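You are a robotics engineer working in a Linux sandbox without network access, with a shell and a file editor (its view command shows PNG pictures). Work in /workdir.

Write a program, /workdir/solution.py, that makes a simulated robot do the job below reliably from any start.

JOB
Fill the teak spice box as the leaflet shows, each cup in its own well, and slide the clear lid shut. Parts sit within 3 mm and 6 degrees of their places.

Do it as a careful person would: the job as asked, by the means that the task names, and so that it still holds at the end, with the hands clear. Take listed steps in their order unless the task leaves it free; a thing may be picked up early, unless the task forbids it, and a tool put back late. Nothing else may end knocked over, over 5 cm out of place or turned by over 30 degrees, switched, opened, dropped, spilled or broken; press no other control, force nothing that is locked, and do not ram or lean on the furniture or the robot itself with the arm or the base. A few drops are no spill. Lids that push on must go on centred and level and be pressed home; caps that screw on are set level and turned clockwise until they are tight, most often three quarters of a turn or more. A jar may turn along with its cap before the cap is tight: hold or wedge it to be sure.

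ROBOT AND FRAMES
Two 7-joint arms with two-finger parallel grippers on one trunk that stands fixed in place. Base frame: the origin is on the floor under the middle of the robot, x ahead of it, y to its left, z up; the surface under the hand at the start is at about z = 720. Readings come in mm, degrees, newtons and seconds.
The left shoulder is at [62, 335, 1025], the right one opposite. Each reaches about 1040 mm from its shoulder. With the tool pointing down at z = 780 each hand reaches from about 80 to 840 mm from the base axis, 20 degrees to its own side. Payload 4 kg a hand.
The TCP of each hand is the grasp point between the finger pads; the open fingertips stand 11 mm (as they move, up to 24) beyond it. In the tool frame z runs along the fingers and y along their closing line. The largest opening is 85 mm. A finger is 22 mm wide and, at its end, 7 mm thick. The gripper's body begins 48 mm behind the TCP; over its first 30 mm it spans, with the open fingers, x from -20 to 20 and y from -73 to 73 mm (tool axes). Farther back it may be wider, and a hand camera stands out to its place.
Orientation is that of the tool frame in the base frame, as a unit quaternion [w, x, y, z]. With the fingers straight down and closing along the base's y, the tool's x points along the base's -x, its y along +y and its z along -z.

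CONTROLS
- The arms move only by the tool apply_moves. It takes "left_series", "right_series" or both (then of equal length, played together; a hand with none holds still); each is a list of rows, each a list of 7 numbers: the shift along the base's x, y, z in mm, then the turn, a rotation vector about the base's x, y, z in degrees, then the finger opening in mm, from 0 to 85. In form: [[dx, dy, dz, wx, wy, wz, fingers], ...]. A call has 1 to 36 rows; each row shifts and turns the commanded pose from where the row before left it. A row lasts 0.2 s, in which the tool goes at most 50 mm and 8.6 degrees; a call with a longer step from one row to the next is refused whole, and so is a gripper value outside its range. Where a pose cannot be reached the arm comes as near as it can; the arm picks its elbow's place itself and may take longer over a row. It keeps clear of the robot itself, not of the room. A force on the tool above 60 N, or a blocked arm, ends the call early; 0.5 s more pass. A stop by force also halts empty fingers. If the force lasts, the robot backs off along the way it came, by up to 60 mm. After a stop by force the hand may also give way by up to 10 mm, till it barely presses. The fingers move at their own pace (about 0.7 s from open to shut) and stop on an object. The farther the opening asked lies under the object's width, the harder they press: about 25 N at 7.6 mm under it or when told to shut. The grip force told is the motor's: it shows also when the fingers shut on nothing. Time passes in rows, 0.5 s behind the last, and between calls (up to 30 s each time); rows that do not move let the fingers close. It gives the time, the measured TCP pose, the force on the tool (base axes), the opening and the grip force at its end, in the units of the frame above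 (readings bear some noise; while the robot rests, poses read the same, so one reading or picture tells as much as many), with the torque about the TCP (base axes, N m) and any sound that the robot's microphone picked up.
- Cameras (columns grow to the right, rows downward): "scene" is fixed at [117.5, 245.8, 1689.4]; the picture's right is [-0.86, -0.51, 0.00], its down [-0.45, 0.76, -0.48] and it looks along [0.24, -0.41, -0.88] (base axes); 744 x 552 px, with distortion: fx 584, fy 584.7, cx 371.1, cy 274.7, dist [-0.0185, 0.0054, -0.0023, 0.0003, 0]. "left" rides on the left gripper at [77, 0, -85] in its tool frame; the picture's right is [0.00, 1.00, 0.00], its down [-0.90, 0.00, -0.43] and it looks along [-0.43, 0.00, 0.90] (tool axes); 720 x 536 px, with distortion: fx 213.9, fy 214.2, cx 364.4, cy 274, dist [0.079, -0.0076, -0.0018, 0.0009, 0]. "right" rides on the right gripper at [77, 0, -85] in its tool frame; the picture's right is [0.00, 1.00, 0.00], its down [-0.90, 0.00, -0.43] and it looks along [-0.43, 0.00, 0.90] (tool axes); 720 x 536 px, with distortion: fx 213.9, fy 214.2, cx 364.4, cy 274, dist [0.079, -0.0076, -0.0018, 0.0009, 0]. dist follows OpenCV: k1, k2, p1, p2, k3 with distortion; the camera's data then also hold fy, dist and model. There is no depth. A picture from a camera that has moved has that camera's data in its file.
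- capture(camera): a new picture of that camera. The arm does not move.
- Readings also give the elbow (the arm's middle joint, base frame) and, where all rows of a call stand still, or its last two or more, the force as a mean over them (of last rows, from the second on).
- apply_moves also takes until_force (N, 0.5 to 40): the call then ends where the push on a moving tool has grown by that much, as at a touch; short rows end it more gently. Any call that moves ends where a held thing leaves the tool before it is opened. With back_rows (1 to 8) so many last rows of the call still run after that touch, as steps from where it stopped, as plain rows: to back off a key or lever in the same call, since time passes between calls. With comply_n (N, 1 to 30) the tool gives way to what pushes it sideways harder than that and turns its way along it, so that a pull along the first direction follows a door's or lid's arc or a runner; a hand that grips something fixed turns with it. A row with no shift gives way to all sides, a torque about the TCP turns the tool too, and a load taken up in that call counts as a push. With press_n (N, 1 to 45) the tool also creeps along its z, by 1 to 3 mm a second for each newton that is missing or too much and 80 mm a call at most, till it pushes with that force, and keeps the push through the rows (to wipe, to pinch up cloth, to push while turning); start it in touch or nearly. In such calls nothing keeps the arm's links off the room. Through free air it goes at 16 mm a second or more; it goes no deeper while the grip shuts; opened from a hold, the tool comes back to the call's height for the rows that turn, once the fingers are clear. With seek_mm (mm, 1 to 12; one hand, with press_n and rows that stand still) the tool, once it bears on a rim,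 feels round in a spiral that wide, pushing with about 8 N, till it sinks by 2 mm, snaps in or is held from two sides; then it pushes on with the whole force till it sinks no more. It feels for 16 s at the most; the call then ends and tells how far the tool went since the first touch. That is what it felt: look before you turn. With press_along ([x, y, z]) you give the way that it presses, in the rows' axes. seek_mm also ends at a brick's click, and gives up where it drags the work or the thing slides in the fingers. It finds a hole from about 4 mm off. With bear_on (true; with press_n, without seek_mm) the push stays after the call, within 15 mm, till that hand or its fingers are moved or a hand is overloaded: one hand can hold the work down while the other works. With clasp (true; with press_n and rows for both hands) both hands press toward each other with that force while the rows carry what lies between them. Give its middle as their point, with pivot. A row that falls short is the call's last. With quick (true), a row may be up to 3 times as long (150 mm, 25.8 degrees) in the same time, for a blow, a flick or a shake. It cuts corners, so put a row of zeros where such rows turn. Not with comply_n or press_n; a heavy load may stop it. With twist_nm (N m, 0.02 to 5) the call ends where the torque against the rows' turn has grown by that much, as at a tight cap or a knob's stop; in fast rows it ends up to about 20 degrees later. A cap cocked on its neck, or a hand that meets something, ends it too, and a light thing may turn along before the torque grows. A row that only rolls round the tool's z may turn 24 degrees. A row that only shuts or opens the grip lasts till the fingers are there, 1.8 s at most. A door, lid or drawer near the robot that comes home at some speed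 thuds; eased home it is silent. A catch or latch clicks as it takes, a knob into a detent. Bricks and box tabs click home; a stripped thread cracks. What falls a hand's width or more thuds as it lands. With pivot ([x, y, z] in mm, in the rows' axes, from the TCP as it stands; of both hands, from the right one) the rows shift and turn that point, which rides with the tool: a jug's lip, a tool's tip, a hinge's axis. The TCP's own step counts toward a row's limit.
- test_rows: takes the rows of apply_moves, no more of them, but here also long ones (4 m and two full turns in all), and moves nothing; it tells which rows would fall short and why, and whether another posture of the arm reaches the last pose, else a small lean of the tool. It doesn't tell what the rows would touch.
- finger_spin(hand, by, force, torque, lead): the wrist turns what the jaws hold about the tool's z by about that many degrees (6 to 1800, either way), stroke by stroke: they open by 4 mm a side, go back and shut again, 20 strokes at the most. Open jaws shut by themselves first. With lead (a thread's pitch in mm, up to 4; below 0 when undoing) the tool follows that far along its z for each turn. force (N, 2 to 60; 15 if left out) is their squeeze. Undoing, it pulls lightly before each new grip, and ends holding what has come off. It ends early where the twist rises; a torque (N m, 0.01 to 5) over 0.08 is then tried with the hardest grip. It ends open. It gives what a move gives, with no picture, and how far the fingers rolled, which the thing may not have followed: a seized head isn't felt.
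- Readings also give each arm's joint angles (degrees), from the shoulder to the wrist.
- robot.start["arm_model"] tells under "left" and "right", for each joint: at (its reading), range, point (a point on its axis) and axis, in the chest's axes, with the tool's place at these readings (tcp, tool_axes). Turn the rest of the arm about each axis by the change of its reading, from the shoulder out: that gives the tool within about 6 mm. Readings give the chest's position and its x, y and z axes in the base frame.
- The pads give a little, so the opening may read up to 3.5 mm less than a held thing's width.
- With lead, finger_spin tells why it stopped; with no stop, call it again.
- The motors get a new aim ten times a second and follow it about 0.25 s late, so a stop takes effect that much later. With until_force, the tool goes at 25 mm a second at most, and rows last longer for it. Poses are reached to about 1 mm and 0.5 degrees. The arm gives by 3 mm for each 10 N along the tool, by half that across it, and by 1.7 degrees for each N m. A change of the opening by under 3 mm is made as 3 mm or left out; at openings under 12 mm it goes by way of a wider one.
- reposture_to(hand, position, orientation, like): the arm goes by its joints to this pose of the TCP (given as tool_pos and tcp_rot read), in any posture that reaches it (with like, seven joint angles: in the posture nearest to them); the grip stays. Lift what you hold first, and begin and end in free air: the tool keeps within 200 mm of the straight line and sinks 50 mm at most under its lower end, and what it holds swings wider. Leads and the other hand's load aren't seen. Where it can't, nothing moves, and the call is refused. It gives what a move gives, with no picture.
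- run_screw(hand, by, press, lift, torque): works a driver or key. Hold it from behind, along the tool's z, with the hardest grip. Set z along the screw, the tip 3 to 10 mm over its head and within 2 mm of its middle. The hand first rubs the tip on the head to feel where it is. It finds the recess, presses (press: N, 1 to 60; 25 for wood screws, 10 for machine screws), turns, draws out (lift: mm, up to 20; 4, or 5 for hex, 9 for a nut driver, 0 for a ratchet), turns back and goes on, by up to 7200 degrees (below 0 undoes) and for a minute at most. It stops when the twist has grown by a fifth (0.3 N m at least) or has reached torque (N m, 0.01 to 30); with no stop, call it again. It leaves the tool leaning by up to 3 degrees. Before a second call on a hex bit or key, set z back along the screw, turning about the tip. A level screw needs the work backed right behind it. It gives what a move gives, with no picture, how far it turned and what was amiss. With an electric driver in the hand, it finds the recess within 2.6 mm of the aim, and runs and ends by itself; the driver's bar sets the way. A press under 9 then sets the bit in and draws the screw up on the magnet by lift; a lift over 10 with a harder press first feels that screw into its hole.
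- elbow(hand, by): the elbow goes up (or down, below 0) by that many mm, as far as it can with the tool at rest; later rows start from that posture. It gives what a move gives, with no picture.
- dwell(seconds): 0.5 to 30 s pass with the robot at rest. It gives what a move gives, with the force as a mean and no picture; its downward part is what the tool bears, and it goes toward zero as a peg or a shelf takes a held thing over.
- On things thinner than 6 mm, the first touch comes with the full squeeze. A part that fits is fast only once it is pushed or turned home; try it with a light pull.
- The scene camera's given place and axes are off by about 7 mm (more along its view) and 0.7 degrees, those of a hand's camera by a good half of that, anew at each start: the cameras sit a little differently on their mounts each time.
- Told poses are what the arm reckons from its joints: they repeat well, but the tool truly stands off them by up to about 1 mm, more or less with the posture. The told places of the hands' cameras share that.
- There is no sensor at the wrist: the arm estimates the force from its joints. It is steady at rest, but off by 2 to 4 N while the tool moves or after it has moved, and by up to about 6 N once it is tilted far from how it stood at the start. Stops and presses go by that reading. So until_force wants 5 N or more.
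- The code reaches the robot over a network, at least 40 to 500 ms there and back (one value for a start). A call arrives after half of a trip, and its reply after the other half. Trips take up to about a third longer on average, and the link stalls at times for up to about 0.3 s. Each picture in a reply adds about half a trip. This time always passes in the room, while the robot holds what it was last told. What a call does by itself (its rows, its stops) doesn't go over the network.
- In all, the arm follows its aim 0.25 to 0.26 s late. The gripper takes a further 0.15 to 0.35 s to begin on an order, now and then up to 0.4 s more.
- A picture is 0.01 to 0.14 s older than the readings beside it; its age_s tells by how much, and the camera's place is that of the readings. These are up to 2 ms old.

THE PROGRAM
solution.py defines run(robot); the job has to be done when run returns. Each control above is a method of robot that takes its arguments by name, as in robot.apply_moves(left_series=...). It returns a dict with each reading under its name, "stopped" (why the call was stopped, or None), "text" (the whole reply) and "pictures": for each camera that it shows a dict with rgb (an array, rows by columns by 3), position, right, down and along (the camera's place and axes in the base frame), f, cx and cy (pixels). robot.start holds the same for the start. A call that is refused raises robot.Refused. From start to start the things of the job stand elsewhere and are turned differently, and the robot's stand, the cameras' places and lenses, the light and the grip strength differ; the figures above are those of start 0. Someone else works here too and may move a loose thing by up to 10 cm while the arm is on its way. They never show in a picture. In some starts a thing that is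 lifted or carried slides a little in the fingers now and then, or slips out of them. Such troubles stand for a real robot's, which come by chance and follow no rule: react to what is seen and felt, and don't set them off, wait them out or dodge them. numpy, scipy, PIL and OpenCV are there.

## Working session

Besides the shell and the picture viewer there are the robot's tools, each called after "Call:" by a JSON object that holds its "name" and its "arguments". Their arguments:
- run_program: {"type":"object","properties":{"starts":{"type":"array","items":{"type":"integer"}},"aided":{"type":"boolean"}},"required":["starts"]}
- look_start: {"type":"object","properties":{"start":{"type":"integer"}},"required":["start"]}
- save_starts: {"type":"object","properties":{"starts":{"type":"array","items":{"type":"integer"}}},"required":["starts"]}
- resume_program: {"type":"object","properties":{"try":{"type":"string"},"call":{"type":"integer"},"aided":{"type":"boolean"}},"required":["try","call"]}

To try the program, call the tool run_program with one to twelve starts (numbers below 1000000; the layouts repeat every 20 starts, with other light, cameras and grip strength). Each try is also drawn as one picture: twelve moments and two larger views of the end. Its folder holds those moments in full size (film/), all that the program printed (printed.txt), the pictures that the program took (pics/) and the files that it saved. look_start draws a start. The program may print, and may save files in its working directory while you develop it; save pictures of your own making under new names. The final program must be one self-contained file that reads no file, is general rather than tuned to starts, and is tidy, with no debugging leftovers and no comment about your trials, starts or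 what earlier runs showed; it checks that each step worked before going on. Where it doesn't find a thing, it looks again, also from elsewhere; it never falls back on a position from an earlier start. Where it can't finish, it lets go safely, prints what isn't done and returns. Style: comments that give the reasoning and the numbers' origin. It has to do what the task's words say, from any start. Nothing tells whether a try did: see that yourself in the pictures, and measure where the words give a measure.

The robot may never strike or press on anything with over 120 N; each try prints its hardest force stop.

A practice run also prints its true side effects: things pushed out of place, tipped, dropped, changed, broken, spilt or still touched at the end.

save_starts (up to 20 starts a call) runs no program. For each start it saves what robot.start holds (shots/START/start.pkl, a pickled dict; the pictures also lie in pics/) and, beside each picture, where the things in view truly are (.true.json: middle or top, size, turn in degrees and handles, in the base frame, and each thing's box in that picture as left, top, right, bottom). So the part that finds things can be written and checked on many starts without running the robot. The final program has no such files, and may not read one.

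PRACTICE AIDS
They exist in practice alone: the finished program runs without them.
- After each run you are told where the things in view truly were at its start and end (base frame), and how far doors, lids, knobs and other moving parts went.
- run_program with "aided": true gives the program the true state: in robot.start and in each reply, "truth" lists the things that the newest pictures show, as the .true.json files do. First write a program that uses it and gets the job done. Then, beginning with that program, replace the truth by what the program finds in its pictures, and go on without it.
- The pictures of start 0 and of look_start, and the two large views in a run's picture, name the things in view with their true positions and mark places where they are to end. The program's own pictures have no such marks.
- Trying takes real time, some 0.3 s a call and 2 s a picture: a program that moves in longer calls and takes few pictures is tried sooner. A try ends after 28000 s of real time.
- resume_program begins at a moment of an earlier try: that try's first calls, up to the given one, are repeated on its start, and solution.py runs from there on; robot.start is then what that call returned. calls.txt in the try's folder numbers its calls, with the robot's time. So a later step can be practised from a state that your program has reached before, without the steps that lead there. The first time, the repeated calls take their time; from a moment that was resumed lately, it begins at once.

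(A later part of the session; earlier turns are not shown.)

```bash
cd /workdir; sed -n 1,520p solution.py
```

```text
"""Fill the teak spice box as the leaflet shows and slide its clear lid shut.

The hand cameras find everything by fitting edge models to their pictures. Each cup is looked
at, picked up, measured again in the fingers and set into its well, in the leaflet's order.
Where the lid has no room to run in, the box is turned for it and turned back afterwards.

Units are mm, degrees and newtons. A pose is a 4 x 4 matrix, in the base frame unless it is
said to be in another. The sizes of the things were measured in close-up pictures.
"""
import contextlib
import itertools
from collections import namedtuple
from operator import itemgetter

import cv2
import numpy as np
from numpy.linalg import inv, norm
from scipy.ndimage import maximum_filter
from scipy.optimize import least_squares, linear_sum_assignment
from scipy.spatial.transform import Rotation

# ---------------------------------------------------------------------------- the things

TABLE_Z = 720.0

# The board: origin in the middle of its top; the two sticks for the lid lie on its +x half.
BOARD_X, BOARD_Y, BOARD_Z = 410.0, 110.0, TABLE_Z + 8.6
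STICKS_X = (191.0, 353.0)

# The leaflet, an A3 sheet on a stand: origin in the middle of its foot, +y toward its back.
LEAFLET_X, LEAFLET_HIGH, LEAFLET_LEAN = 210.0, 297.0, 27.0

# The box: origin in the middle of its underside, +x toward the end where the lid runs in.
BOX_X, BOX_Y, BOX_TOP, WALL = 141.0, 77.0, 60.0, 10.0
FLOOR_Z, TRAY_Z, WELL_R = 8.0, 20.0, 22.7
SHELF_Z = 48.0    # the lid slides at this height, between two fences 144 mm apart ...
LIP_END = 111.0   # ... and from here on under two lips, 6 mm above the shelf.

# The leaflet shows the lid's end at the right. Its steps 2 to 5 fill the back row from left to
# right and then the front row; this is their order, with each well's place in the box.
WELLS = {"turmeric": (-96, 32), "mustard": (-32, 32), "chilli": (32, 32), "urad": (96, 32),
         "fennel": (-96, -32), "lentil": (-32, -32), "cumin": (32, -32), "coriander": (96, -32)}

# A cup: origin in the middle of its rim, +z out of its mouth.
CUP_R, CUP_HIGH = 22.0, 36.0

# Each spice against the white board, in logarithms: brightness, red over green, green over blue.
COLOURS = {"turmeric": (-0.22, 0.15, 0.59), "mustard": (-0.91, 0.05, -0.05),
           "chilli": (-0.60, 0.73, 0.05), "urad": (0.05, 0.00, 0.00),
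           "fennel": (-0.32, -0.12, 0.39), "lentil": (-0.27, 0.36, 0.30),
           "cumin": (-0.62, 0.21, 0.15), "coriander": (-0.11, 0.07, 0.17)}
DULL = ("mustard", "urad", "cumin", "coriander")  # bare steel can pass for one of these

# The lid: origin in the middle of its underside, x along its length. The knob is in its middle.
LID_X, LID_Y, LID_THICK = 135.5, 71.0, 4.0
KNOB_X, KNOB_Y, KNOB_TOP = 9.0, 16.0, 24.0
# Its x in the box: before it goes in, with its front edge at the lips, and against the far wall.
LID_AHEAD, LID_AT_LIPS, LID_SHUT = LID_X + BOX_X + 10, LID_X + LIP_END, LID_X - BOX_X + WALL


class Setback(Exception):
    """A step did not work; the caller looks again and tries anew."""


# ---------------------------------------------------------------------------- poses

UP = np.array([0.0, 0.0, 1.0])


def shift(x=0.0, y=0.0, z=0.0):
    pose = np.eye(4)
    pose[:3, 3] = x, y, z
    return pose


def turn(x=0.0, y=0.0, z=0.0):
    """The pose that turns by this rotation vector."""
    pose = np.eye(4)
    pose[:3, :3] = cv2.Rodrigues(np.radians([x, y, z]))[0]
    return pose


POINTING_DOWN = turn(y=180)
# A cup in another posture, in the frame of one that stands on the same spot.
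UPSIDE_DOWN = shift(z=-CUP_HIGH) @ turn(y=180)
ON_ITS_SIDE = shift(-CUP_HIGH / 2, 0, CUP_R - CUP_HIGH) @ turn(y=-90)


def place(pose, points):
    return np.asarray(points, float) @ pose[:3, :3].T + pose[:3, 3]


def middle_of(cup):
    return place(cup, (0, 0, -CUP_HIGH / 2))


def nudged(pose, by):
    """The pose shifted by by[:3] and turned by by[3:], both in its own axes."""
    return pose @ shift(*by[:3]) @ turn(*by[3:])


def tipped(pose, by):
    """The pose turned on its spot by a rotation vector in the outer frame's axes."""
    return shift(*pose[:3, 3]) @ turn(*by) @ shift(*-pose[:3, 3]) @ pose


def turn_between(a, b):
    return Rotation.from_matrix(b[:3, :3] @ a[:3, :3].T).as_rotvec(degrees=True)


def apart(a, b):
    return norm(a[:3, 3] - b[:3, 3])


def angle(u, v):
    return np.degrees(np.arctan2(norm(np.cross(u, v)), np.dot(u, v)))


def wrapped(degrees, period=360.0):
    return (degrees + period / 2) % period - period / 2


def heading(vector):
    return np.degrees(np.arctan2(vector[1], vector[0]))


def yaw_of(pose):
    return heading(pose[:3, 0])


def lean_to(axis):
    """The shortest rotation vector that takes the vertical to this axis."""
    about = np.radians(heading(axis) + 90)
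    return angle(UP, axis) * np.array([np.cos(about), np.sin(about), 0.0])


def tool_pose(position, yaw, pitch=0.0):
    """Fingers down, the camera looking toward yaw, the fingers swung that way by pitch."""
    return shift(*position) @ turn(z=yaw) @ turn(y=-pitch) @ POINTING_DOWN


# ---------------------------------------------------------------------------- the gripper's shape

def fingertip(opening):
    """How far the tips stand beyond the TCP: they swing on 57 mm links, from 11 mm when open."""
    return np.sqrt(57.15 ** 2 - (opening / 2 - 4.9) ** 2) - 32.2


def prism(outline, half_x):
    """Points about 6 mm apart round a (y, z) outline, at both faces and halfway between."""
    corners = np.array(outline, float)
    rim = np.vstack([np.linspace(a, b, int(norm(b - a) / 6) + 1, endpoint=False)
                     for a, b in zip(corners, np.roll(corners, -1, 0))])
    return np.vstack([np.insert(rim, 0, x, axis=1) for x in (-half_x, 0, half_x)])


def gripper_parts(opening):
    """The convex parts of the gripper, each as points in the tool frame."""
    y, z = opening / 2, fingertip(opening)
    finger = [  # the pad, its back, the knuckle, the outer link and the inner one
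        prism([(y, z), (y + 7, z), (y + 7, z - 38), (y, z - 38)], 11),
        prism([(y + 7, z - 6), (y + 14, z - 7), (y + 14, z - 42), (y + 7, z - 42)], 7.5),
        prism([(y + 2, z - 39), (y + 15, z - 39), (y + 33, z - 46), (y + 30, z - 56),
               (y + 2, z - 52)], 13.5),
        prism([(y + 34, z - 48), (73, -92), (56, -92), (y + 20, z - 52)], 13.5),
        prism([(y + 1, z - 42), (y + 8, z - 38), (y + 15, z - 46), (20, -82), (5, -76)], 19.5)]
    palm = prism([(-20, -46), (20, -46), (38, -70), (38, -140), (-38, -140), (-38, -70)], 20)
    return finger + [part * [1, -1, 1] for part in finger] + [palm]


# ---------------------------------------------------------------------------- pictures

class View:
    """A picture from a hand's camera, with where the camera and the tool stood."""

    def __init__(self, picture, hand):
        self.hand, self.tool, self.opening = hand, hand.pose, hand.opening
        self.rgb = picture["rgb"]
        self.focal = np.array([picture["f"], picture.get("fy", picture["f"])])
        self.middle = np.array([picture["cx"], picture["cy"]])
        self.dist = np.array(picture.get("dist", np.zeros(5)), float)
        self.told = shift(*picture["position"])
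        axes = np.column_stack([picture[name] for name in ("right", "down", "along")])
        self.told[:3, :3] = Rotation.from_matrix(axes).as_matrix()
        # In the logarithm an edge is as strong in shade as in light; the 25 keeps the grain
        # of the darkest parts from counting as edges.
        self.tone = cv2.GaussianBlur(np.log(self.rgb.astype(np.float32) + 25), (0, 0), 0.7)
        self.remount()

    def remount(self):
        """Take over the hand's camera calibration and mask what the gripper hides."""
        self.camera = nudged(self.told, self.hand.mount_error)
        hidden = np.zeros(self.rgb.shape[:2], np.uint8)
        for part in gripper_parts(self.opening):
            pixels = self.project(place(self.tool, part)).astype(np.int32)
            cv2.fillConvexPoly(hidden, cv2.convexHull(pixels), 1)
        hidden[[0, -1]] = hidden[:, [0, -1]] = 1
        self.clear = 1 - cv2.dilate(hidden, np.ones((7, 7), np.uint8))
        self.blurred_edges = {}

    def edges(self, blur):
        """Cos and sin of twice each edge's normal; the stronger the edge, the nearer 1 in size."""
        if blur not in self.blurred_edges:
            if blur:
                field = cv2.GaussianBlur(self.edges(0), (0, 0), blur) * blur ** 0.5
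            else:
                field = edge_directions(self.tone, 0.05) * self.clear[..., None]
            self.blurred_edges[blur] = field
        return self.blurred_edges[blur]

    @property
    def eye(self):
        return self.camera[:3, 3]

    def project(self, points, camera=None):
        local = place(inv(self.camera if camera is None else camera), points)
        depth = np.maximum(local[..., 2], 1.0)
        x, y = local[..., 0] / depth, local[..., 1] / depth
        k1, k2, p1, p2, k3 = self.dist
        r2 = np.minimum(x * x + y * y, 6.0)  # past the picture's corners the polynomial folds back
        gain = 1 + r2 * (k1 + r2 * (k2 + r2 * k3))
        bent = np.stack([x * gain + 2 * p1 * x * y + p2 * (r2 + 2 * x * x),
                         y * gain + 2 * p2 * x * y + p1 * (r2 + 2 * y * y)], -1)
        return np.clip(bent * self.focal + self.middle, -3000, 3000)

    def across(self, points, tangents):
        """The pixels of these edge points and the edges' normals in the picture."""
        pixels = self.project(points)
        along = self.project(points + 0.5 * tangents) - pixels
        along /= norm(along, axis=-1, keepdims=True) + 1e-9
        return pixels, along[..., ::-1] * [1, -1]

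    def shows(self, pixels):
        return sample(self.clear, pixels, cv2.INTER_NEAREST) > 0


def edge_directions(tone, half):
    """Cos and sin of twice the gradient's direction, weighted 0.5 where its size is half."""
    gx, gy = (cv2.Scharr(tone, -1, *order, scale=1 / 32) for order in ((1, 0), (0, 1)))
    xx, yy, xy = (np.einsum("ijk,ijk->ij", a, b) for a, b in ((gx, gx), (gy, gy), (gx, gy)))
    size = np.sqrt(xx + yy) + 1e-6
    return np.dstack([xx - yy, 2 * xy]) / (size * (size + half))[..., None]


def sample(image, pixels, how=cv2.INTER_LINEAR):
    """The image's values at an array of pixels of any shape."""
    flat = pixels.reshape(-1, 2).astype(np.float32)
    rows = np.resize(flat, (len(flat) // 1024 + 1, 1024, 2))  # remap wants a map of modest sides
    values = cv2.remap(image, rows, None, how, borderMode=cv2.BORDER_REPLICATE)
    channels = image.shape[2:]
    return values.reshape(-1, *channels)[:len(flat)].reshape(pixels.shape[:-1] + channels)


# ---------------------------------------------------------------------------- edge models
# A model is an array with a row for each edge point: its place, the edge's direction, and the
# direction toward the darker side (zero where glare or the background may turn that round).

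def line(start, end, spacing=8.0, dark=(0, 0, 0)):
    start, end = np.array(start, float), np.array(end, float)
    count = max(int(norm(end - start) / spacing), 2)
    share = (np.arange(count)[:, None] + 0.5) / count
    along = (end - start) / norm(end - start)
    return np.hstack([start + share * (end - start), np.tile([*along, *dark], (count, 1))])


def circle(x, y, z, radius, count):
    at = np.arange(count) * 2 * np.pi / count
    out = np.column_stack([np.cos(at), np.sin(at), 0 * at])
    return np.hstack([[x, y, z] + radius * out, np.cross(UP, out), 0 * out])


def rectangle(x, y, z, spacing=8.0, dark_outward=0):
    return np.vstack([edge for s in (-1, 1) for edge in (
        line((-x, s * y, z), (x, s * y, z), spacing, (0, s * dark_outward, 0)),
        line((s * x, -y, z), (s * x, y, z), spacing, (s * dark_outward, 0, 0)))])


def across_box(x, z, spacing=8.0):
    return line((x, WALL - BOX_Y, z), (x, BOX_Y - WALL, z), spacing)


# What tells the ends of the box apart, and the rest of what shows even with the lid on.
BOX_ENDS = np.vstack([across_box(-BOX_X, BOX_TOP, 4), across_box(WALL - BOX_X, BOX_TOP),
                      across_box(BOX_X, SHELF_Z, 4), across_box(BOX_X - WALL, SHELF_Z)])
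BOX_SIDES = np.vstack([line((-BOX_X, y, BOX_TOP), (BOX_X, y, BOX_TOP), 6) for y in (-BOX_Y, BOX_Y)])
BOX_BLOCKS = np.array([  # low and high corners of the tray and the four walls
    [(-BOX_X, -BOX_Y, 0), (BOX_X, BOX_Y, TRAY_Z)],
    [(-BOX_X, -BOX_Y, 0), (WALL - BOX_X, BOX_Y, BOX_TOP)],
    [(BOX_X - WALL, -BOX_Y, 0), (BOX_X, BOX_Y, SHELF_Z)],
    [(-BOX_X, -BOX_Y, 0), (BOX_X, WALL - BOX_Y, BOX_TOP)],
    [(-BOX_X, BOX_Y - WALL, 0), (BOX_X, BOX_Y, BOX_TOP)]])

BOARD_EDGES = rectangle(BOARD_X - 5, BOARD_Y - 5, 0, 12, 1)  # the white face, in a wooden border

# Of the clear lid only the knob shows, and a brown frame, 4 mm wide, that is printed on it.
LID_FRAME = rectangle(131.5, 64, 4.5)
KNOB_FACE = rectangle(KNOB_X, KNOB_Y, KNOB_TOP, 4)
LID_EDGES = np.vstack([rectangle(133.5, 66, 4.5, 9, -1), rectangle(129.5, 62, 4.5, 9, 1),
                       KNOB_FACE])

LEAFLET_FACE = turn(x=-LEAFLET_LEAN)
LEAFLET_FOOT = line((-LEAFLET_X, 0, 0), (LEAFLET_X, 0, 0))
LEAFLET_EDGES = np.vstack([LEAFLET_FOOT] + [
    line((x, 0, 0), place(LEAFLET_FACE, (x, 0, LEAFLET_HIGH))) for x in (-LEAFLET_X, LEAFLET_X)])

RIM_R = CUP_R - 1  # from afar, the two edges of a cup's thin rim blur into one at this radius
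CUP_RIM = circle(0, 0, 0, RIM_R, 48)
CUP_MOUTH, CUP_LIP = circle(0, 0, 0, CUP_R - 1.3, 34), circle(0, 0, 0, CUP_R, 34)
# The foot is rounded by 4 mm: its outline from above, and the border of its flat.
CUP_FOOT = circle(0, 0, 2.4 - CUP_HIGH, CUP_R - 0.4, 56)
CUP_SOLE = circle(0, 0, 1 - CUP_HIGH, CUP_R - 1.3, 36)
# A lying cup roughly, for sweeping: the crests of its ends, and its sides.
LYING_CUP = np.vstack([edge for s in (-1, 1) for edge in (
    line((s * 17, -13, 6), (s * 17, 13, 6), 3), line((-15, s * 22, -10), (15, s * 22, -10), 5))])


def box_edges(filled):
    """The box with cups in these wells and nothing in the others."""
    rings = [circle(x, y, FLOOR_Z + CUP_HIGH, RIM_R, 16) if name in filled
             else circle(x, y, TRAY_Z, WELL_R, 24) for name, (x, y) in WELLS.items()]
    return np.vstack([*rings, rectangle(BOX_X - WALL, BOX_Y - WALL, TRAY_Z), BOX_SIDES, BOX_ENDS])


def box_blocks(rims):
    """What hides the box's edges: its own parts, and cups with their rims at these places."""
    return [*BOX_BLOCKS, *(np.add(rim, [(-CUP_R, -CUP_R, -CUP_HIGH), (CUP_R, CUP_R, 0)])
                           for rim in rims)]


def facing(edges, eye):
    return (edges[:, :2] * (eye[:2] - edges[:, :2])).sum(1) > 0


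def arc(z, radius, toward, count, wide):
    ring = circle(0, 0, z, radius, count)
    return ring[abs(wrapped(heading(ring.T) - heading(toward))) < wide / 2]


def knob_edges(eye):
    """The knob's top, and the foot and the corners of those of its sides that face the eye."""
    parts = [KNOB_FACE]
    corners = np.array([(x * KNOB_X, y * KNOB_Y, LID_THICK)
                        for x, y in ((1, 1), (-1, 1), (-1, -1), (1, -1))])
    for a, b in zip(corners, np.roll(corners, -1, 0)):
        if np.cross(b - a, eye - a)[2] < 0:
            parts += [line(a, b, 4), *(line(c, (*c[:2], KNOB_TOP)) for c in (a, b))]
    return np.vstack(parts)


def cup_sides(eye, top=-1, spacing=3.5):
    """The two lines where a cup's wall turns away from the eye."""
    sides = [np.empty((0, 9))]
    for side in (-1, 1) if norm(eye[:2]) > 1.5 * CUP_R else ():
        at = np.radians(heading(eye)) + side * np.arccos(CUP_R / norm(eye[:2]))
        x, y = (CUP_R - 0.2) * np.cos(at), (CUP_R - 0.2) * np.sin(at)
        sides.append(line((x, y, top), (x, y, 3 - CUP_HIGH), spacing * norm(eye) / norm(eye[:2])))
    return np.vstack(sides)


def cup_edges(eye):
    """From the side or from below, the rim shows its outer edge and the foot its flat."""
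    if angle(UP, eye) < 62:
        return np.vstack([CUP_RIM, CUP_FOOT[facing(CUP_FOOT, eye)][::2], cup_sides(eye, -5, 5)])
    return np.vstack([CUP_LIP[facing(CUP_LIP, eye) | (eye[2] > 40)], cup_sides(eye),
                      CUP_SOLE[facing(CUP_SOLE, eye) | (eye[2] < -40 - CUP_HIGH)]])


def mouth_edges(eye):
    """A mouth has a second edge on its far side, where the spice meets the wall ..."""
    return np.vstack([arc(0, RIM_R, eye, 32, 180), arc(0, CUP_R, -eye, 32, 180),
                      arc(-4, CUP_R - 1.7, -eye, 48, 120)])


def underside_edges(eye):
    """... and an underside has one on its near side, where its rounding ends."""
    return np.vstack([circle(0, 0, 0, CUP_R - 1.6, 32), arc(-4, CUP_R, eye, 48, 120)])


def held_rim_edges(eye):
    """This close the rim has a width: its near half shows its inner edge, the rest its outer."""
    near = facing(CUP_MOUTH, eye)
    return np.vstack([CUP_MOUTH[near], CUP_LIP[~near]])


def held_cup_edges(eye):
    return np.vstack([held_rim_edges(eye), CUP_FOOT[facing(CUP_FOOT, eye)], cup_sides(eye, -5, 2)])


def pad_edges(opening):
    """The outline of the two finger pads as their own camera sees it, in the tool frame.

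    The corners of a pad's tip are rounded by 6 mm; the third edge lies on the nearer of them.
    """
    y, z = opening / 2 + 0.3, fingertip(opening)
    return np.vstack([edge for s in (-1, 1) for edge in (
        line((-11, s * y, z - 28), (-11, s * y, z - 6), 2, (0, s, 0)),
        line((-5, s * y, z), (5, s * y, z), 1, (0, s, 0)),
        line((10, s * (y + 1), z - 2.7), (10, s * (y + 6), z - 2.7), 0.6, (0, 0, -1)))])


# ---------------------------------------------------------------------------- finding and fitting

BY_SCORE = itemgetter(1)  # of a pose and its score


def edge_field(views, xs, ys, z):
    """Edges as seen on the level z, as cos and sin of twice their direction.

    Each view's edges count for 1 at the most. Only what really lies at that height falls on
    the same place in all the views and adds up.
    """
    grid = np.stack([*np.meshgrid(xs, ys), np.full((len(ys), len(xs)), z)], -1)
    field, count = 0, 0.5
    for view in views:
        pixels = view.project(grid)
        steep = norm(grid[..., :2] - view.eye[:2], axis=-1) < 1.8 * (view.eye[2] - z)
        seen = cv2.erode((view.shows(pixels) & steep).astype(np.uint8), np.ones((3, 3), np.uint8))
        field = field - edge_directions(sample(view.tone, pixels), 0.06) * seen[..., None]
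        count = count + seen[..., None]
    return cv2.split(cv2.GaussianBlur((field / count).astype(np.float32), (0, 0), 0.7))


def sweep(views, model, z, area, cell, yaws=(0,), count=1):
    """The best few poses of a level model, tried all over the area (x from, to, y from, to)."""
    pad = int(norm(model[:, :2], axis=1).max() / cell) + 2
    xs, ys = (np.arange(low - pad * cell, high + pad * cell, cell)
              for low, high in (area[:2], area[2:]))
    layers = [(model[model[:, 2] == level], edge_field(views, xs, ys, z + level))
              for level in np.unique(model[:, 2])]
    best, best_yaw = np.full((2, len(ys), len(xs)), -1.0)
    for yaw in yaws:
        score = 0
        for edges, field in layers:
            ix, iy, _ = (np.rint(place(turn(z=yaw), edges[:, :3]) / cell).astype(int) + pad).T
            twice = 2 * (np.arctan2(edges[:, 4], edges[:, 3]) + np.radians(yaw))
            for part, weights in zip(field, (np.cos(twice), np.sin(twice))):
                kernel = np.zeros((2 * pad + 1, 2 * pad + 1), np.float32)
                np.add.at(kernel, (iy, ix), weights / len(model))
                score = score + cv2.filter2D(part, -1, kernel, borderType=cv2.BORDER_CONSTANT)
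        best_yaw[score > best] = yaw
        best = np.maximum(best, score)
    peaks = np.argwhere((best == maximum_filter(best, int(30 / cell)))[pad:-pad, pad:-pad]) + pad
    peaks = sorted(map(tuple, peaks), key=lambda peak: -best[peak])[:count]
    return [shift(xs[ix], ys[iy], z) @ turn(z=best_yaw[iy, ix]) for iy, ix in peaks]


def edges_seen(model, pose, view):
    """A round thing's outline depends on the eye, so its model is a function of that."""
    return model(place(inv(pose), view.eye)) if callable(model) else model


def agreement(views, model, poses, blur=1.0):
    """For each of these poses, the mean strength of the edges that run along the model's."""
    total, count = np.zeros(len(poses)), 1e-6
    for view in views:
        edges = edges_seen(model, poses[0], view)
        turned = np.swapaxes(poses[:, :3, :3], 1, 2)
        pixels, normals = view.across(edges[:, :3] @ turned + poses[:, None, :3, 3],
                                      edges[:, 3:6] @ turned)
        field, (nx, ny) = sample(view.edges(blur), pixels), np.moveaxis(normals, -1, 0)
        total = total + (field[..., 0] * (nx * nx - ny * ny) + field[..., 1] * 2 * nx * ny).sum(1)
        count += 0.1 * len(edges) + 0.9 * view.shows(pixels[0]).sum()
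    return total / count


def score_of(views, model, pose):
    return agreement(views, model, pose[None])[0]


def search(views, model, pose, spread, blurs=(3, 3, 2, 2, 1, 1, 1), tries=200, posture=shift()):
    """Cross-entropy search round the pose, from blurred edges to sharp; gives pose and score.

    The spread is along and about the pose's axes. With a posture, the model lies so in it.
    """
    chance = np.random.default_rng(0)
    mean, scatter = np.zeros(6), np.diag(np.square(spread, dtype=float))
    for blur in blurs:
        steps = np.vstack([mean, chance.multivariate_normal(mean, scatter, tries)])
        poses = np.tile(np.eye(4), (len(steps), 1, 1))
        poses[:, :3, :3] = Rotation.from_rotvec(steps[:, 3:], degrees=True).as_matrix()
        poses[:, :3, 3] = steps[:, :3]
        scores = agreement(views, model, pose @ poses @ posture, blur)
        best = steps[np.argsort(-scores)[:tries // 10]]
        mean, scatter = best.mean(0), 0.8 * np.cov(best.T) + 0.2 * scatter
    pose = nudged(pose, mean) @ posture
    return pose, score_of(views, model, pose)


def best_of(views, model, guesses, spread):
    """The pose and score of the guess that ends best when each is followed up."""
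    return max((search(views, model, guess, spread) for guess in guesses), key=BY_SCORE)


def lying_at(views, spot, every):
    """The pose and score of a cup that lies about there, with its yaw tried every so often."""
    guesses = [spot @ turn(z=yaw) @ ON_ITS_SIDE for yaw in range(0, 360, every)]
    ends = [search(views, cup_edges, guess, (5, 5, 5, 9, 14, 0)) for guess in guesses]
    return max(((cup, score * (abs(cup[2, 2]) < 0.7)) for cup, score in ends), key=BY_SCORE)


def behind_blocks(points, eye, blocks):
    """Which points a block hides from the eye; all in one frame."""
    toward = eye - points + 1e-9
    hidden = np.zeros(len(points), bool)
    for low, high in blocks:
        a, b = (low + 0.5 - points) / toward, (high - 0.5 - points) / toward
        hidden |= np.maximum(np.minimum(a, b).max(1), 0) < np.maximum(a, b).min(1)
    return hidden


class Match:
    """Where a view shows a model's edges, sought within some pixels of where they should be."""

    def __init__(self, view, model, pose, reach, blocks=()):
        model = edges_seen(model, pose, view)
        points = place(pose, model[:, :3])
        pixels, normals = view.across(points, model[:, 3:6] @ pose[:3, :3].T)
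        darker = view.project(points + 0.5 * model[:, 6:] @ pose[:3, :3].T) - pixels
        sense = -np.sign((darker * normals).sum(1))[:, None]
        offsets = np.arange(-reach - 1, reach + 1.1, 0.5)
```

```bash
cd /workdir; cat dev/check.py; ls runs | tail -5
```

```text
# check.py: paste-free check of a run's end from the text of its report on stdin
import sys,re,numpy as np
W={"turmeric":(-96,32),"mustard":(-32,32),"chilli":(32,32),"urad":(96,32),"fennel":(-96,-32),"lentil":(-32,-32),"cumin":(32,-32),"coriander":(96,-32)}
def check(line):
    T={m[0].strip():(np.array(eval(m[1])),float(m[2])) for m in re.findall(r'([a-z ]+) middle (\[.*?\]), turned (-?[\d.]+)',line)}
    b,yaw=T['teak spice box']; best=None
    for a in np.radians(yaw+np.linspace(-.5,.5,11)):
        R=np.array([[np.cos(a),np.sin(a)],[-np.sin(a),np.cos(a)]])
        e=max(np.linalg.norm(R@(T[n+' cup'][0]-b)[:2]-w) for n,w in W.items())
        if best is None or e<best[0]: best=e,R
    l,ly=T['clear sliding lid']
    return f"cups off <= {best[0]:.1f} z {sorted({float(T[n+' cup'][0][2]) for n in W})} lid {(best[1]@(l-b)[:2]).round(1)} z {l[2]} yaw {(ly-yaw+90)%180-90}"
if __name__=='__main__':
    for l in sys.stdin:
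        if 'middle' in l: print(check(l))
023_start206
024_start124
024_start126
024_start139
024_start205
```

Call:
{"name": "run_program", "arguments": {"starts": [207,208,209,210,225,226]}}

```text
start 207: the program ran to its end; ended at 398 s after 212 calls; force stops 0; side effects: none; picture: runs/025_start207/film.png
truly, at the start (base frame, mm): teak spice box middle [436.0, -114.0, 759.0], turned -85.0 degrees; turmeric cup middle [290.0, -72.0, 738.0], turned 139.0 degrees; mustard cup middle [507.0, 249.0, 747.0], turned 42.0 degrees; chilli cup middle [328.0, 211.0, 747.0], turned 111.0 degrees; urad cup middle [553.0, 48.0, 742.0], turned -129.0 degrees; fennel cup middle [259.0, 134.0, 738.0], turned 119.0 degrees; lentil cup middle [419.0, 82.0, 747.0], turned -85.0 degrees; cumin cup middle [516.0, 140.0, 747.0], turned -167.0 degrees; coriander cup middle [366.0, 142.0, 747.0], turned 117.0 degrees; clear sliding lid middle [415.0, -407.0, 746.0], turned -149.0 degrees; spice box board middle [439.0, -149.0, 728.0], turned -85.0 degrees; spice box leaflet middle [744.0, -121.0, 853.0], turned -95.0 degrees
truly, at the end (base frame, mm): teak spice box middle [436.0, -114.0, 759.0], turned -85.0 degrees; turmeric cup middle [461.0, -16.0, 755.0], turned 145.0 degrees; mustard cup middle [466.0, -79.0, 755.0], turned 18.0 degrees; chilli cup middle [472.0, -143.0, 755.0], turned 57.0 degrees; urad cup middle [476.0, -206.0, 755.0], turned -155.0 degrees; fennel cup middle [397.0, -22.0, 755.0], turned 95.0 degrees; lentil cup middle [402.0, -84.0, 755.0], turned -170.0 degrees; cumin cup middle [407.0, -149.0, 755.0], turned -177.0 degrees; coriander cup middle [412.0, -213.0, 755.0], turned 107.0 degrees; clear sliding lid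 middle [438.0, -118.0, 789.0], turned -85.0 degrees; small teal t-shirt middle [522.0, -921.0, 755.0], its own corners (two of the hem, then the upper outer ends) [[448.0, -923.0, 722.0], [513.0, -914.0, 721.0], [583.0, -1005.0, 721.0], [458.0, -841.0, 721.0]], the middle of its top edge [614.0, -933.0, 722.0], 21% lying open
All eight cups are in their wells and the lid is shut.

start 208: the program ran to its end; ended at 678 s after 340 calls; force stops 0; side effects: none; picture: runs/025_start208/film.png
truly, at the start (base frame, mm): teak spice box middle [402.0, -204.0, 759.0], turned -93.0 degrees; turmeric cup middle [354.0, -20.0, 747.0], turned -93.0 degrees; mustard cup middle [528.0, 121.0, 747.0], turned -22.0 degrees; chilli cup middle [354.0, 45.0, 747.0], turned -72.0 degrees; urad cup middle [597.0, -53.0, 738.0], turned 31.0 degrees; fennel cup middle [343.0, 156.0, 747.0], turned -87.0 degrees; lentil cup middle [257.0, -109.0, 738.0], turned 25.0 degrees; cumin cup middle [501.0, 48.0, 747.0], turned -93.0 degrees; coriander cup middle [438.0, 91.0, 747.0], turned 36.0 degrees; clear sliding lid middle [421.0, -531.0, 749.0], turned -93.0 degrees; spice box board middle [414.0, -255.0, 728.0], turned -93.0 degrees; spice box leaflet middle [737.0, -331.0, 853.0], turned -102.0 degrees
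truly, at the end (base frame, mm): teak spice box middle [403.0, -204.0, 759.0], turned -93.0 degrees; turmeric cup middle [440.0, -109.0, 755.0], turned -127.0 degrees; mustard cup middle [437.0, -173.0, 755.0], turned -41.0 degrees; chilli cup middle [432.0, -238.0, 755.0], turned -60.0 degrees; urad cup middle [429.0, -302.0, 755.0], turned 42.0 degrees; fennel cup middle [376.0, -106.0, 755.0], turned -105.0 degrees; lentil cup middle [372.0, -170.0, 755.0], turned 50.0 degrees; cumin cup middle [369.0, -235.0, 755.0], turned -108.0 degrees; coriander cup middle [366.0, -298.0, 755.0], turned 3.0 degrees; clear sliding lid middle [403.0, -209.0, 789.0], turned -93.0 degrees; spice box board middle [414.0, -255.0, 728.0], turned -93.0 degrees; spice box leaflet middle [737.0, -331.0, 853.0], turned -102.0 degrees
Setback: a finger met something on its way down. Looking again.
Setback: the left hand did not arrive: stopped in row 4 (left hand): the held thing left the tool; the commanded pose is now the measured one. Looking again.
Setback: the right hand did not arrive: stopped in row 9 (right hand): the held thing left the tool; the commanded pose is now the measured one. Looking again.
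All eight cups are in their wells and the lid is shut.

start 209: the program ran to its end; ended at 365 s after 205 calls; force stops 0; side effects: none; picture: runs/025_start209/film.png
truly, at the start (base frame, mm): teak spice box middle [458.0, -133.0, 759.0], turned -85.0 degrees; turmeric cup middle [319.0, -3.0, 743.0], turned 138.0 degrees; mustard cup middle [444.0, 211.0, 747.0], turned 109.0 degrees; chilli cup middle [509.0, 154.0, 747.0], turned 90.0 degrees; urad cup middle [610.0, 106.0, 738.0], turned -129.0 degrees; fennel cup middle [341.0, 97.0, 747.0], turned -94.0 degrees; lentil cup middle [439.0, 47.0, 747.0], turned -70.0 degrees; cumin cup middle [511.0, 258.0, 745.0], turned 5.0 degrees; coriander cup middle [284.0, 181.0, 738.0], turned 152.0 degrees; clear sliding lid middle [558.0, -440.0, 748.0], turned 128.0 degrees; spice box board middle [461.0, -168.0, 728.0], turned -85.0 degrees; spice box leaflet middle [782.0, -159.0, 853.0], turned -84.0 degrees
truly, at the end (base frame, mm): teak spice box middle [458.0, -133.0, 759.0], turned -85.0 degrees; turmeric cup middle [482.0, -34.0, 755.0], turned 115.0 degrees; mustard cup middle [488.0, -99.0, 755.0], turned 98.0 degrees; chilli cup middle [493.0, -161.0, 755.0], turned 80.0 degrees; urad cup middle [498.0, -226.0, 755.0], turned -155.0 degrees; fennel cup middle [417.0, -40.0, 755.0], turned -104.0 degrees; lentil cup middle [423.0, -104.0, 755.0], turned -19.0 degrees; cumin cup middle [430.0, -168.0, 755.0], turned -34.0 degrees; coriander cup middle [436.0, -230.0, 755.0], turned 128.0 degrees; clear sliding lid middle [460.0, -137.0, 789.0], turned 95.0 degrees; small teal t-shirt middle [550.0, -923.0, 755.0], its own corners (two of the hem, then the upper outer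 ends) [[476.0, -926.0, 722.0], [540.0, -916.0, 721.0], [611.0, -1007.0, 721.0], [486.0, -844.0, 721.0]], the middle of its top edge [642.0, -935.0, 722.0], 21% lying open
All eight cups are in their wells and the lid is shut.

start 210: the program ran to its end; ended at 468 s after 252 calls; force stops 0; side effects: none; picture: runs/025_start210/film.png
truly, at the start (base frame, mm): teak spice box middle [453.0, -181.0, 759.0], turned -91.0 degrees; turmeric cup middle [299.0, -165.0, 738.0], turned 98.0 degrees; mustard cup middle [366.0, 86.0, 747.0], turned 130.0 degrees; chilli cup middle [475.0, 193.0, 747.0], turned 2.0 degrees; urad cup middle [620.0, 5.0, 738.0], turned 158.0 degrees; fennel cup middle [310.0, 186.0, 738.0], turned 23.0 degrees; lentil cup middle [298.0, -9.0, 738.0], turned -2.0 degrees; cumin cup middle [591.0, 175.0, 742.0], turned 101.0 degrees; coriander cup middle [525.0, 61.0, 747.0], turned 168.0 degrees; clear sliding lid middle [497.0, -483.0, 749.0], turned -43.0 degrees; spice box board middle [452.0, -216.0, 728.0], turned -91.0 degrees; spice box leaflet middle [776.0, -200.0, 853.0], turned -88.0 degrees
truly, at the end (base frame, mm): teak spice box middle [453.0, -180.0, 759.0], turned -91.0 degrees; turmeric cup middle [487.0, -85.0, 755.0], turned 97.0 degrees; mustard cup middle [486.0, -150.0, 755.0], turned 98.0 degrees; chilli cup middle [485.0, -213.0, 755.0], turned -14.0 degrees; urad cup middle [483.0, -278.0, 755.0], turned 157.0 degrees; fennel cup middle [423.0, -84.0, 755.0], turned -23.0 degrees; lentil cup middle [422.0, -149.0, 755.0], turned -33.0 degrees; cumin cup middle [421.0, -213.0, 755.0], turned 89.0 degrees; coriander cup middle [419.0, -276.0, 755.0], turned 123.0 degrees; clear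 sliding lid middle [454.0, -185.0, 789.0], turned -91.0 degrees
Setback: the cup is not where it was. Looking again.
All eight cups are in their wells and the lid is shut.

start 225: the program ran to its end; ended at 463 s after 245 calls; force stops 0; side effects: none; picture: runs/025_start225/film.png
truly, at the start (base frame, mm): teak spice box middle [449.0, -90.0, 759.0], turned -89.0 degrees; turmeric cup middle [285.0, 95.0, 738.0], turned 23.0 degrees; mustard cup middle [439.0, 187.0, 747.0], turned 18.0 degrees; chilli cup middle [283.0, 202.0, 738.0], turned 49.0 degrees; urad cup middle [570.0, -103.0, 744.0], turned 8.0 degrees; fennel cup middle [371.0, 256.0, 747.0], turned -89.0 degrees; lentil cup middle [272.0, -77.0, 738.0], turned -171.0 degrees; cumin cup middle [516.0, 183.0, 747.0], turned -89.0 degrees; coriander cup middle [443.0, 257.0, 747.0], turned -89.0 degrees; clear sliding lid middle [380.0, -417.0, 747.0], turned 70.0 degrees; spice box board middle [449.0, -125.0, 728.0], turned -89.0 degrees; spice box leaflet middle [781.0, -264.0, 853.0], turned -96.0 degrees
truly, at the end (base frame, mm): teak spice box middle [449.0, -90.0, 759.0], turned -89.0 degrees; turmeric cup middle [479.0, 6.0, 755.0], turned 8.0 degrees; mustard cup middle [479.0, -57.0, 755.0], turned 18.0 degrees; chilli cup middle [480.0, -121.0, 755.0], turned 5.0 degrees; urad cup middle [482.0, -185.0, 755.0], turned 25.0 degrees; fennel cup middle [415.0, 6.0, 755.0], turned -119.0 degrees; lentil cup middle [416.0, -59.0, 755.0], turned 172.0 degrees; cumin cup middle [417.0, -123.0, 755.0], turned -103.0 degrees; coriander cup middle [419.0, -186.0, 755.0], turned -133.0 degrees; clear sliding lid middle [448.0, -94.0, 789.0], turned 91.0 degrees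; small teal t-shirt middle [488.0, -907.0, 755.0], its own corners (two of the hem, then the upper outer ends) [[414.0, -905.0, 722.0], [479.0, -900.0, 721.0], [544.0, -995.0, 721.0], [429.0, -824.0, 721.0]], the middle of its top edge [579.0, -925.0, 722.0], 21% lying open
Setback: the left hand did not arrive: stopped in row 4 (left hand): the held thing left the tool; the commanded pose is now the measured one. Looking again.
All eight cups are in their wells and the lid is shut.

start 226: the program ran to its end; ended at 382 s after 212 calls; force stops 0; side effects: none; picture: runs/025_start226/film.png
truly, at the start (base frame, mm): teak spice box middle [391.0, -200.0, 759.0], turned -93.0 degrees; turmeric cup middle [302.0, 14.0, 747.0], turned -21.0 degrees; mustard cup middle [471.0, 180.0, 745.0], turned 167.0 degrees; chilli cup middle [403.0, 72.0, 747.0], turned -93.0 degrees; urad cup middle [528.0, -304.0, 738.0], turned -1.0 degrees; fennel cup middle [300.0, 89.0, 747.0], turned -33.0 degrees; lentil cup middle [221.0, -123.0, 738.0], turned -166.0 degrees; cumin cup middle [470.0, 92.0, 747.0], turned 59.0 degrees; coriander cup middle [392.0, 135.0, 747.0], turned -169.0 degrees; clear sliding lid middle [326.0, -488.0, 746.0], turned -9.0 degrees; spice box board middle [389.0, -235.0, 728.0], turned -93.0 degrees; spice box leaflet middle [746.0, -221.0, 853.0], turned -91.0 degrees
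truly, at the end (base frame, mm): teak spice box middle [392.0, -200.0, 759.0], turned -92.0 degrees; turmeric cup middle [427.0, -104.0, 755.0], turned -38.0 degrees; mustard cup middle [425.0, -169.0, 755.0], turned 136.0 degrees; chilli cup middle [422.0, -234.0, 755.0], turned -95.0 degrees; urad cup middle [419.0, -297.0, 755.0], turned 27.0 degrees; fennel cup middle [364.0, -102.0, 755.0], turned -51.0 degrees; lentil cup middle [362.0, -166.0, 755.0], turned -138.0 degrees; cumin cup middle [359.0, -229.0, 755.0], turned 42.0 degrees; coriander cup middle [355.0, -294.0, 755.0], turned 158.0 degrees; clear sliding lid middle [392.0, -204.0, 789.0], turned 88.0 degrees; spice box board middle [389.0, -235.0, 728.0], turned -93.0 degrees
All eight cups are in their wells and the lid is shut.
```

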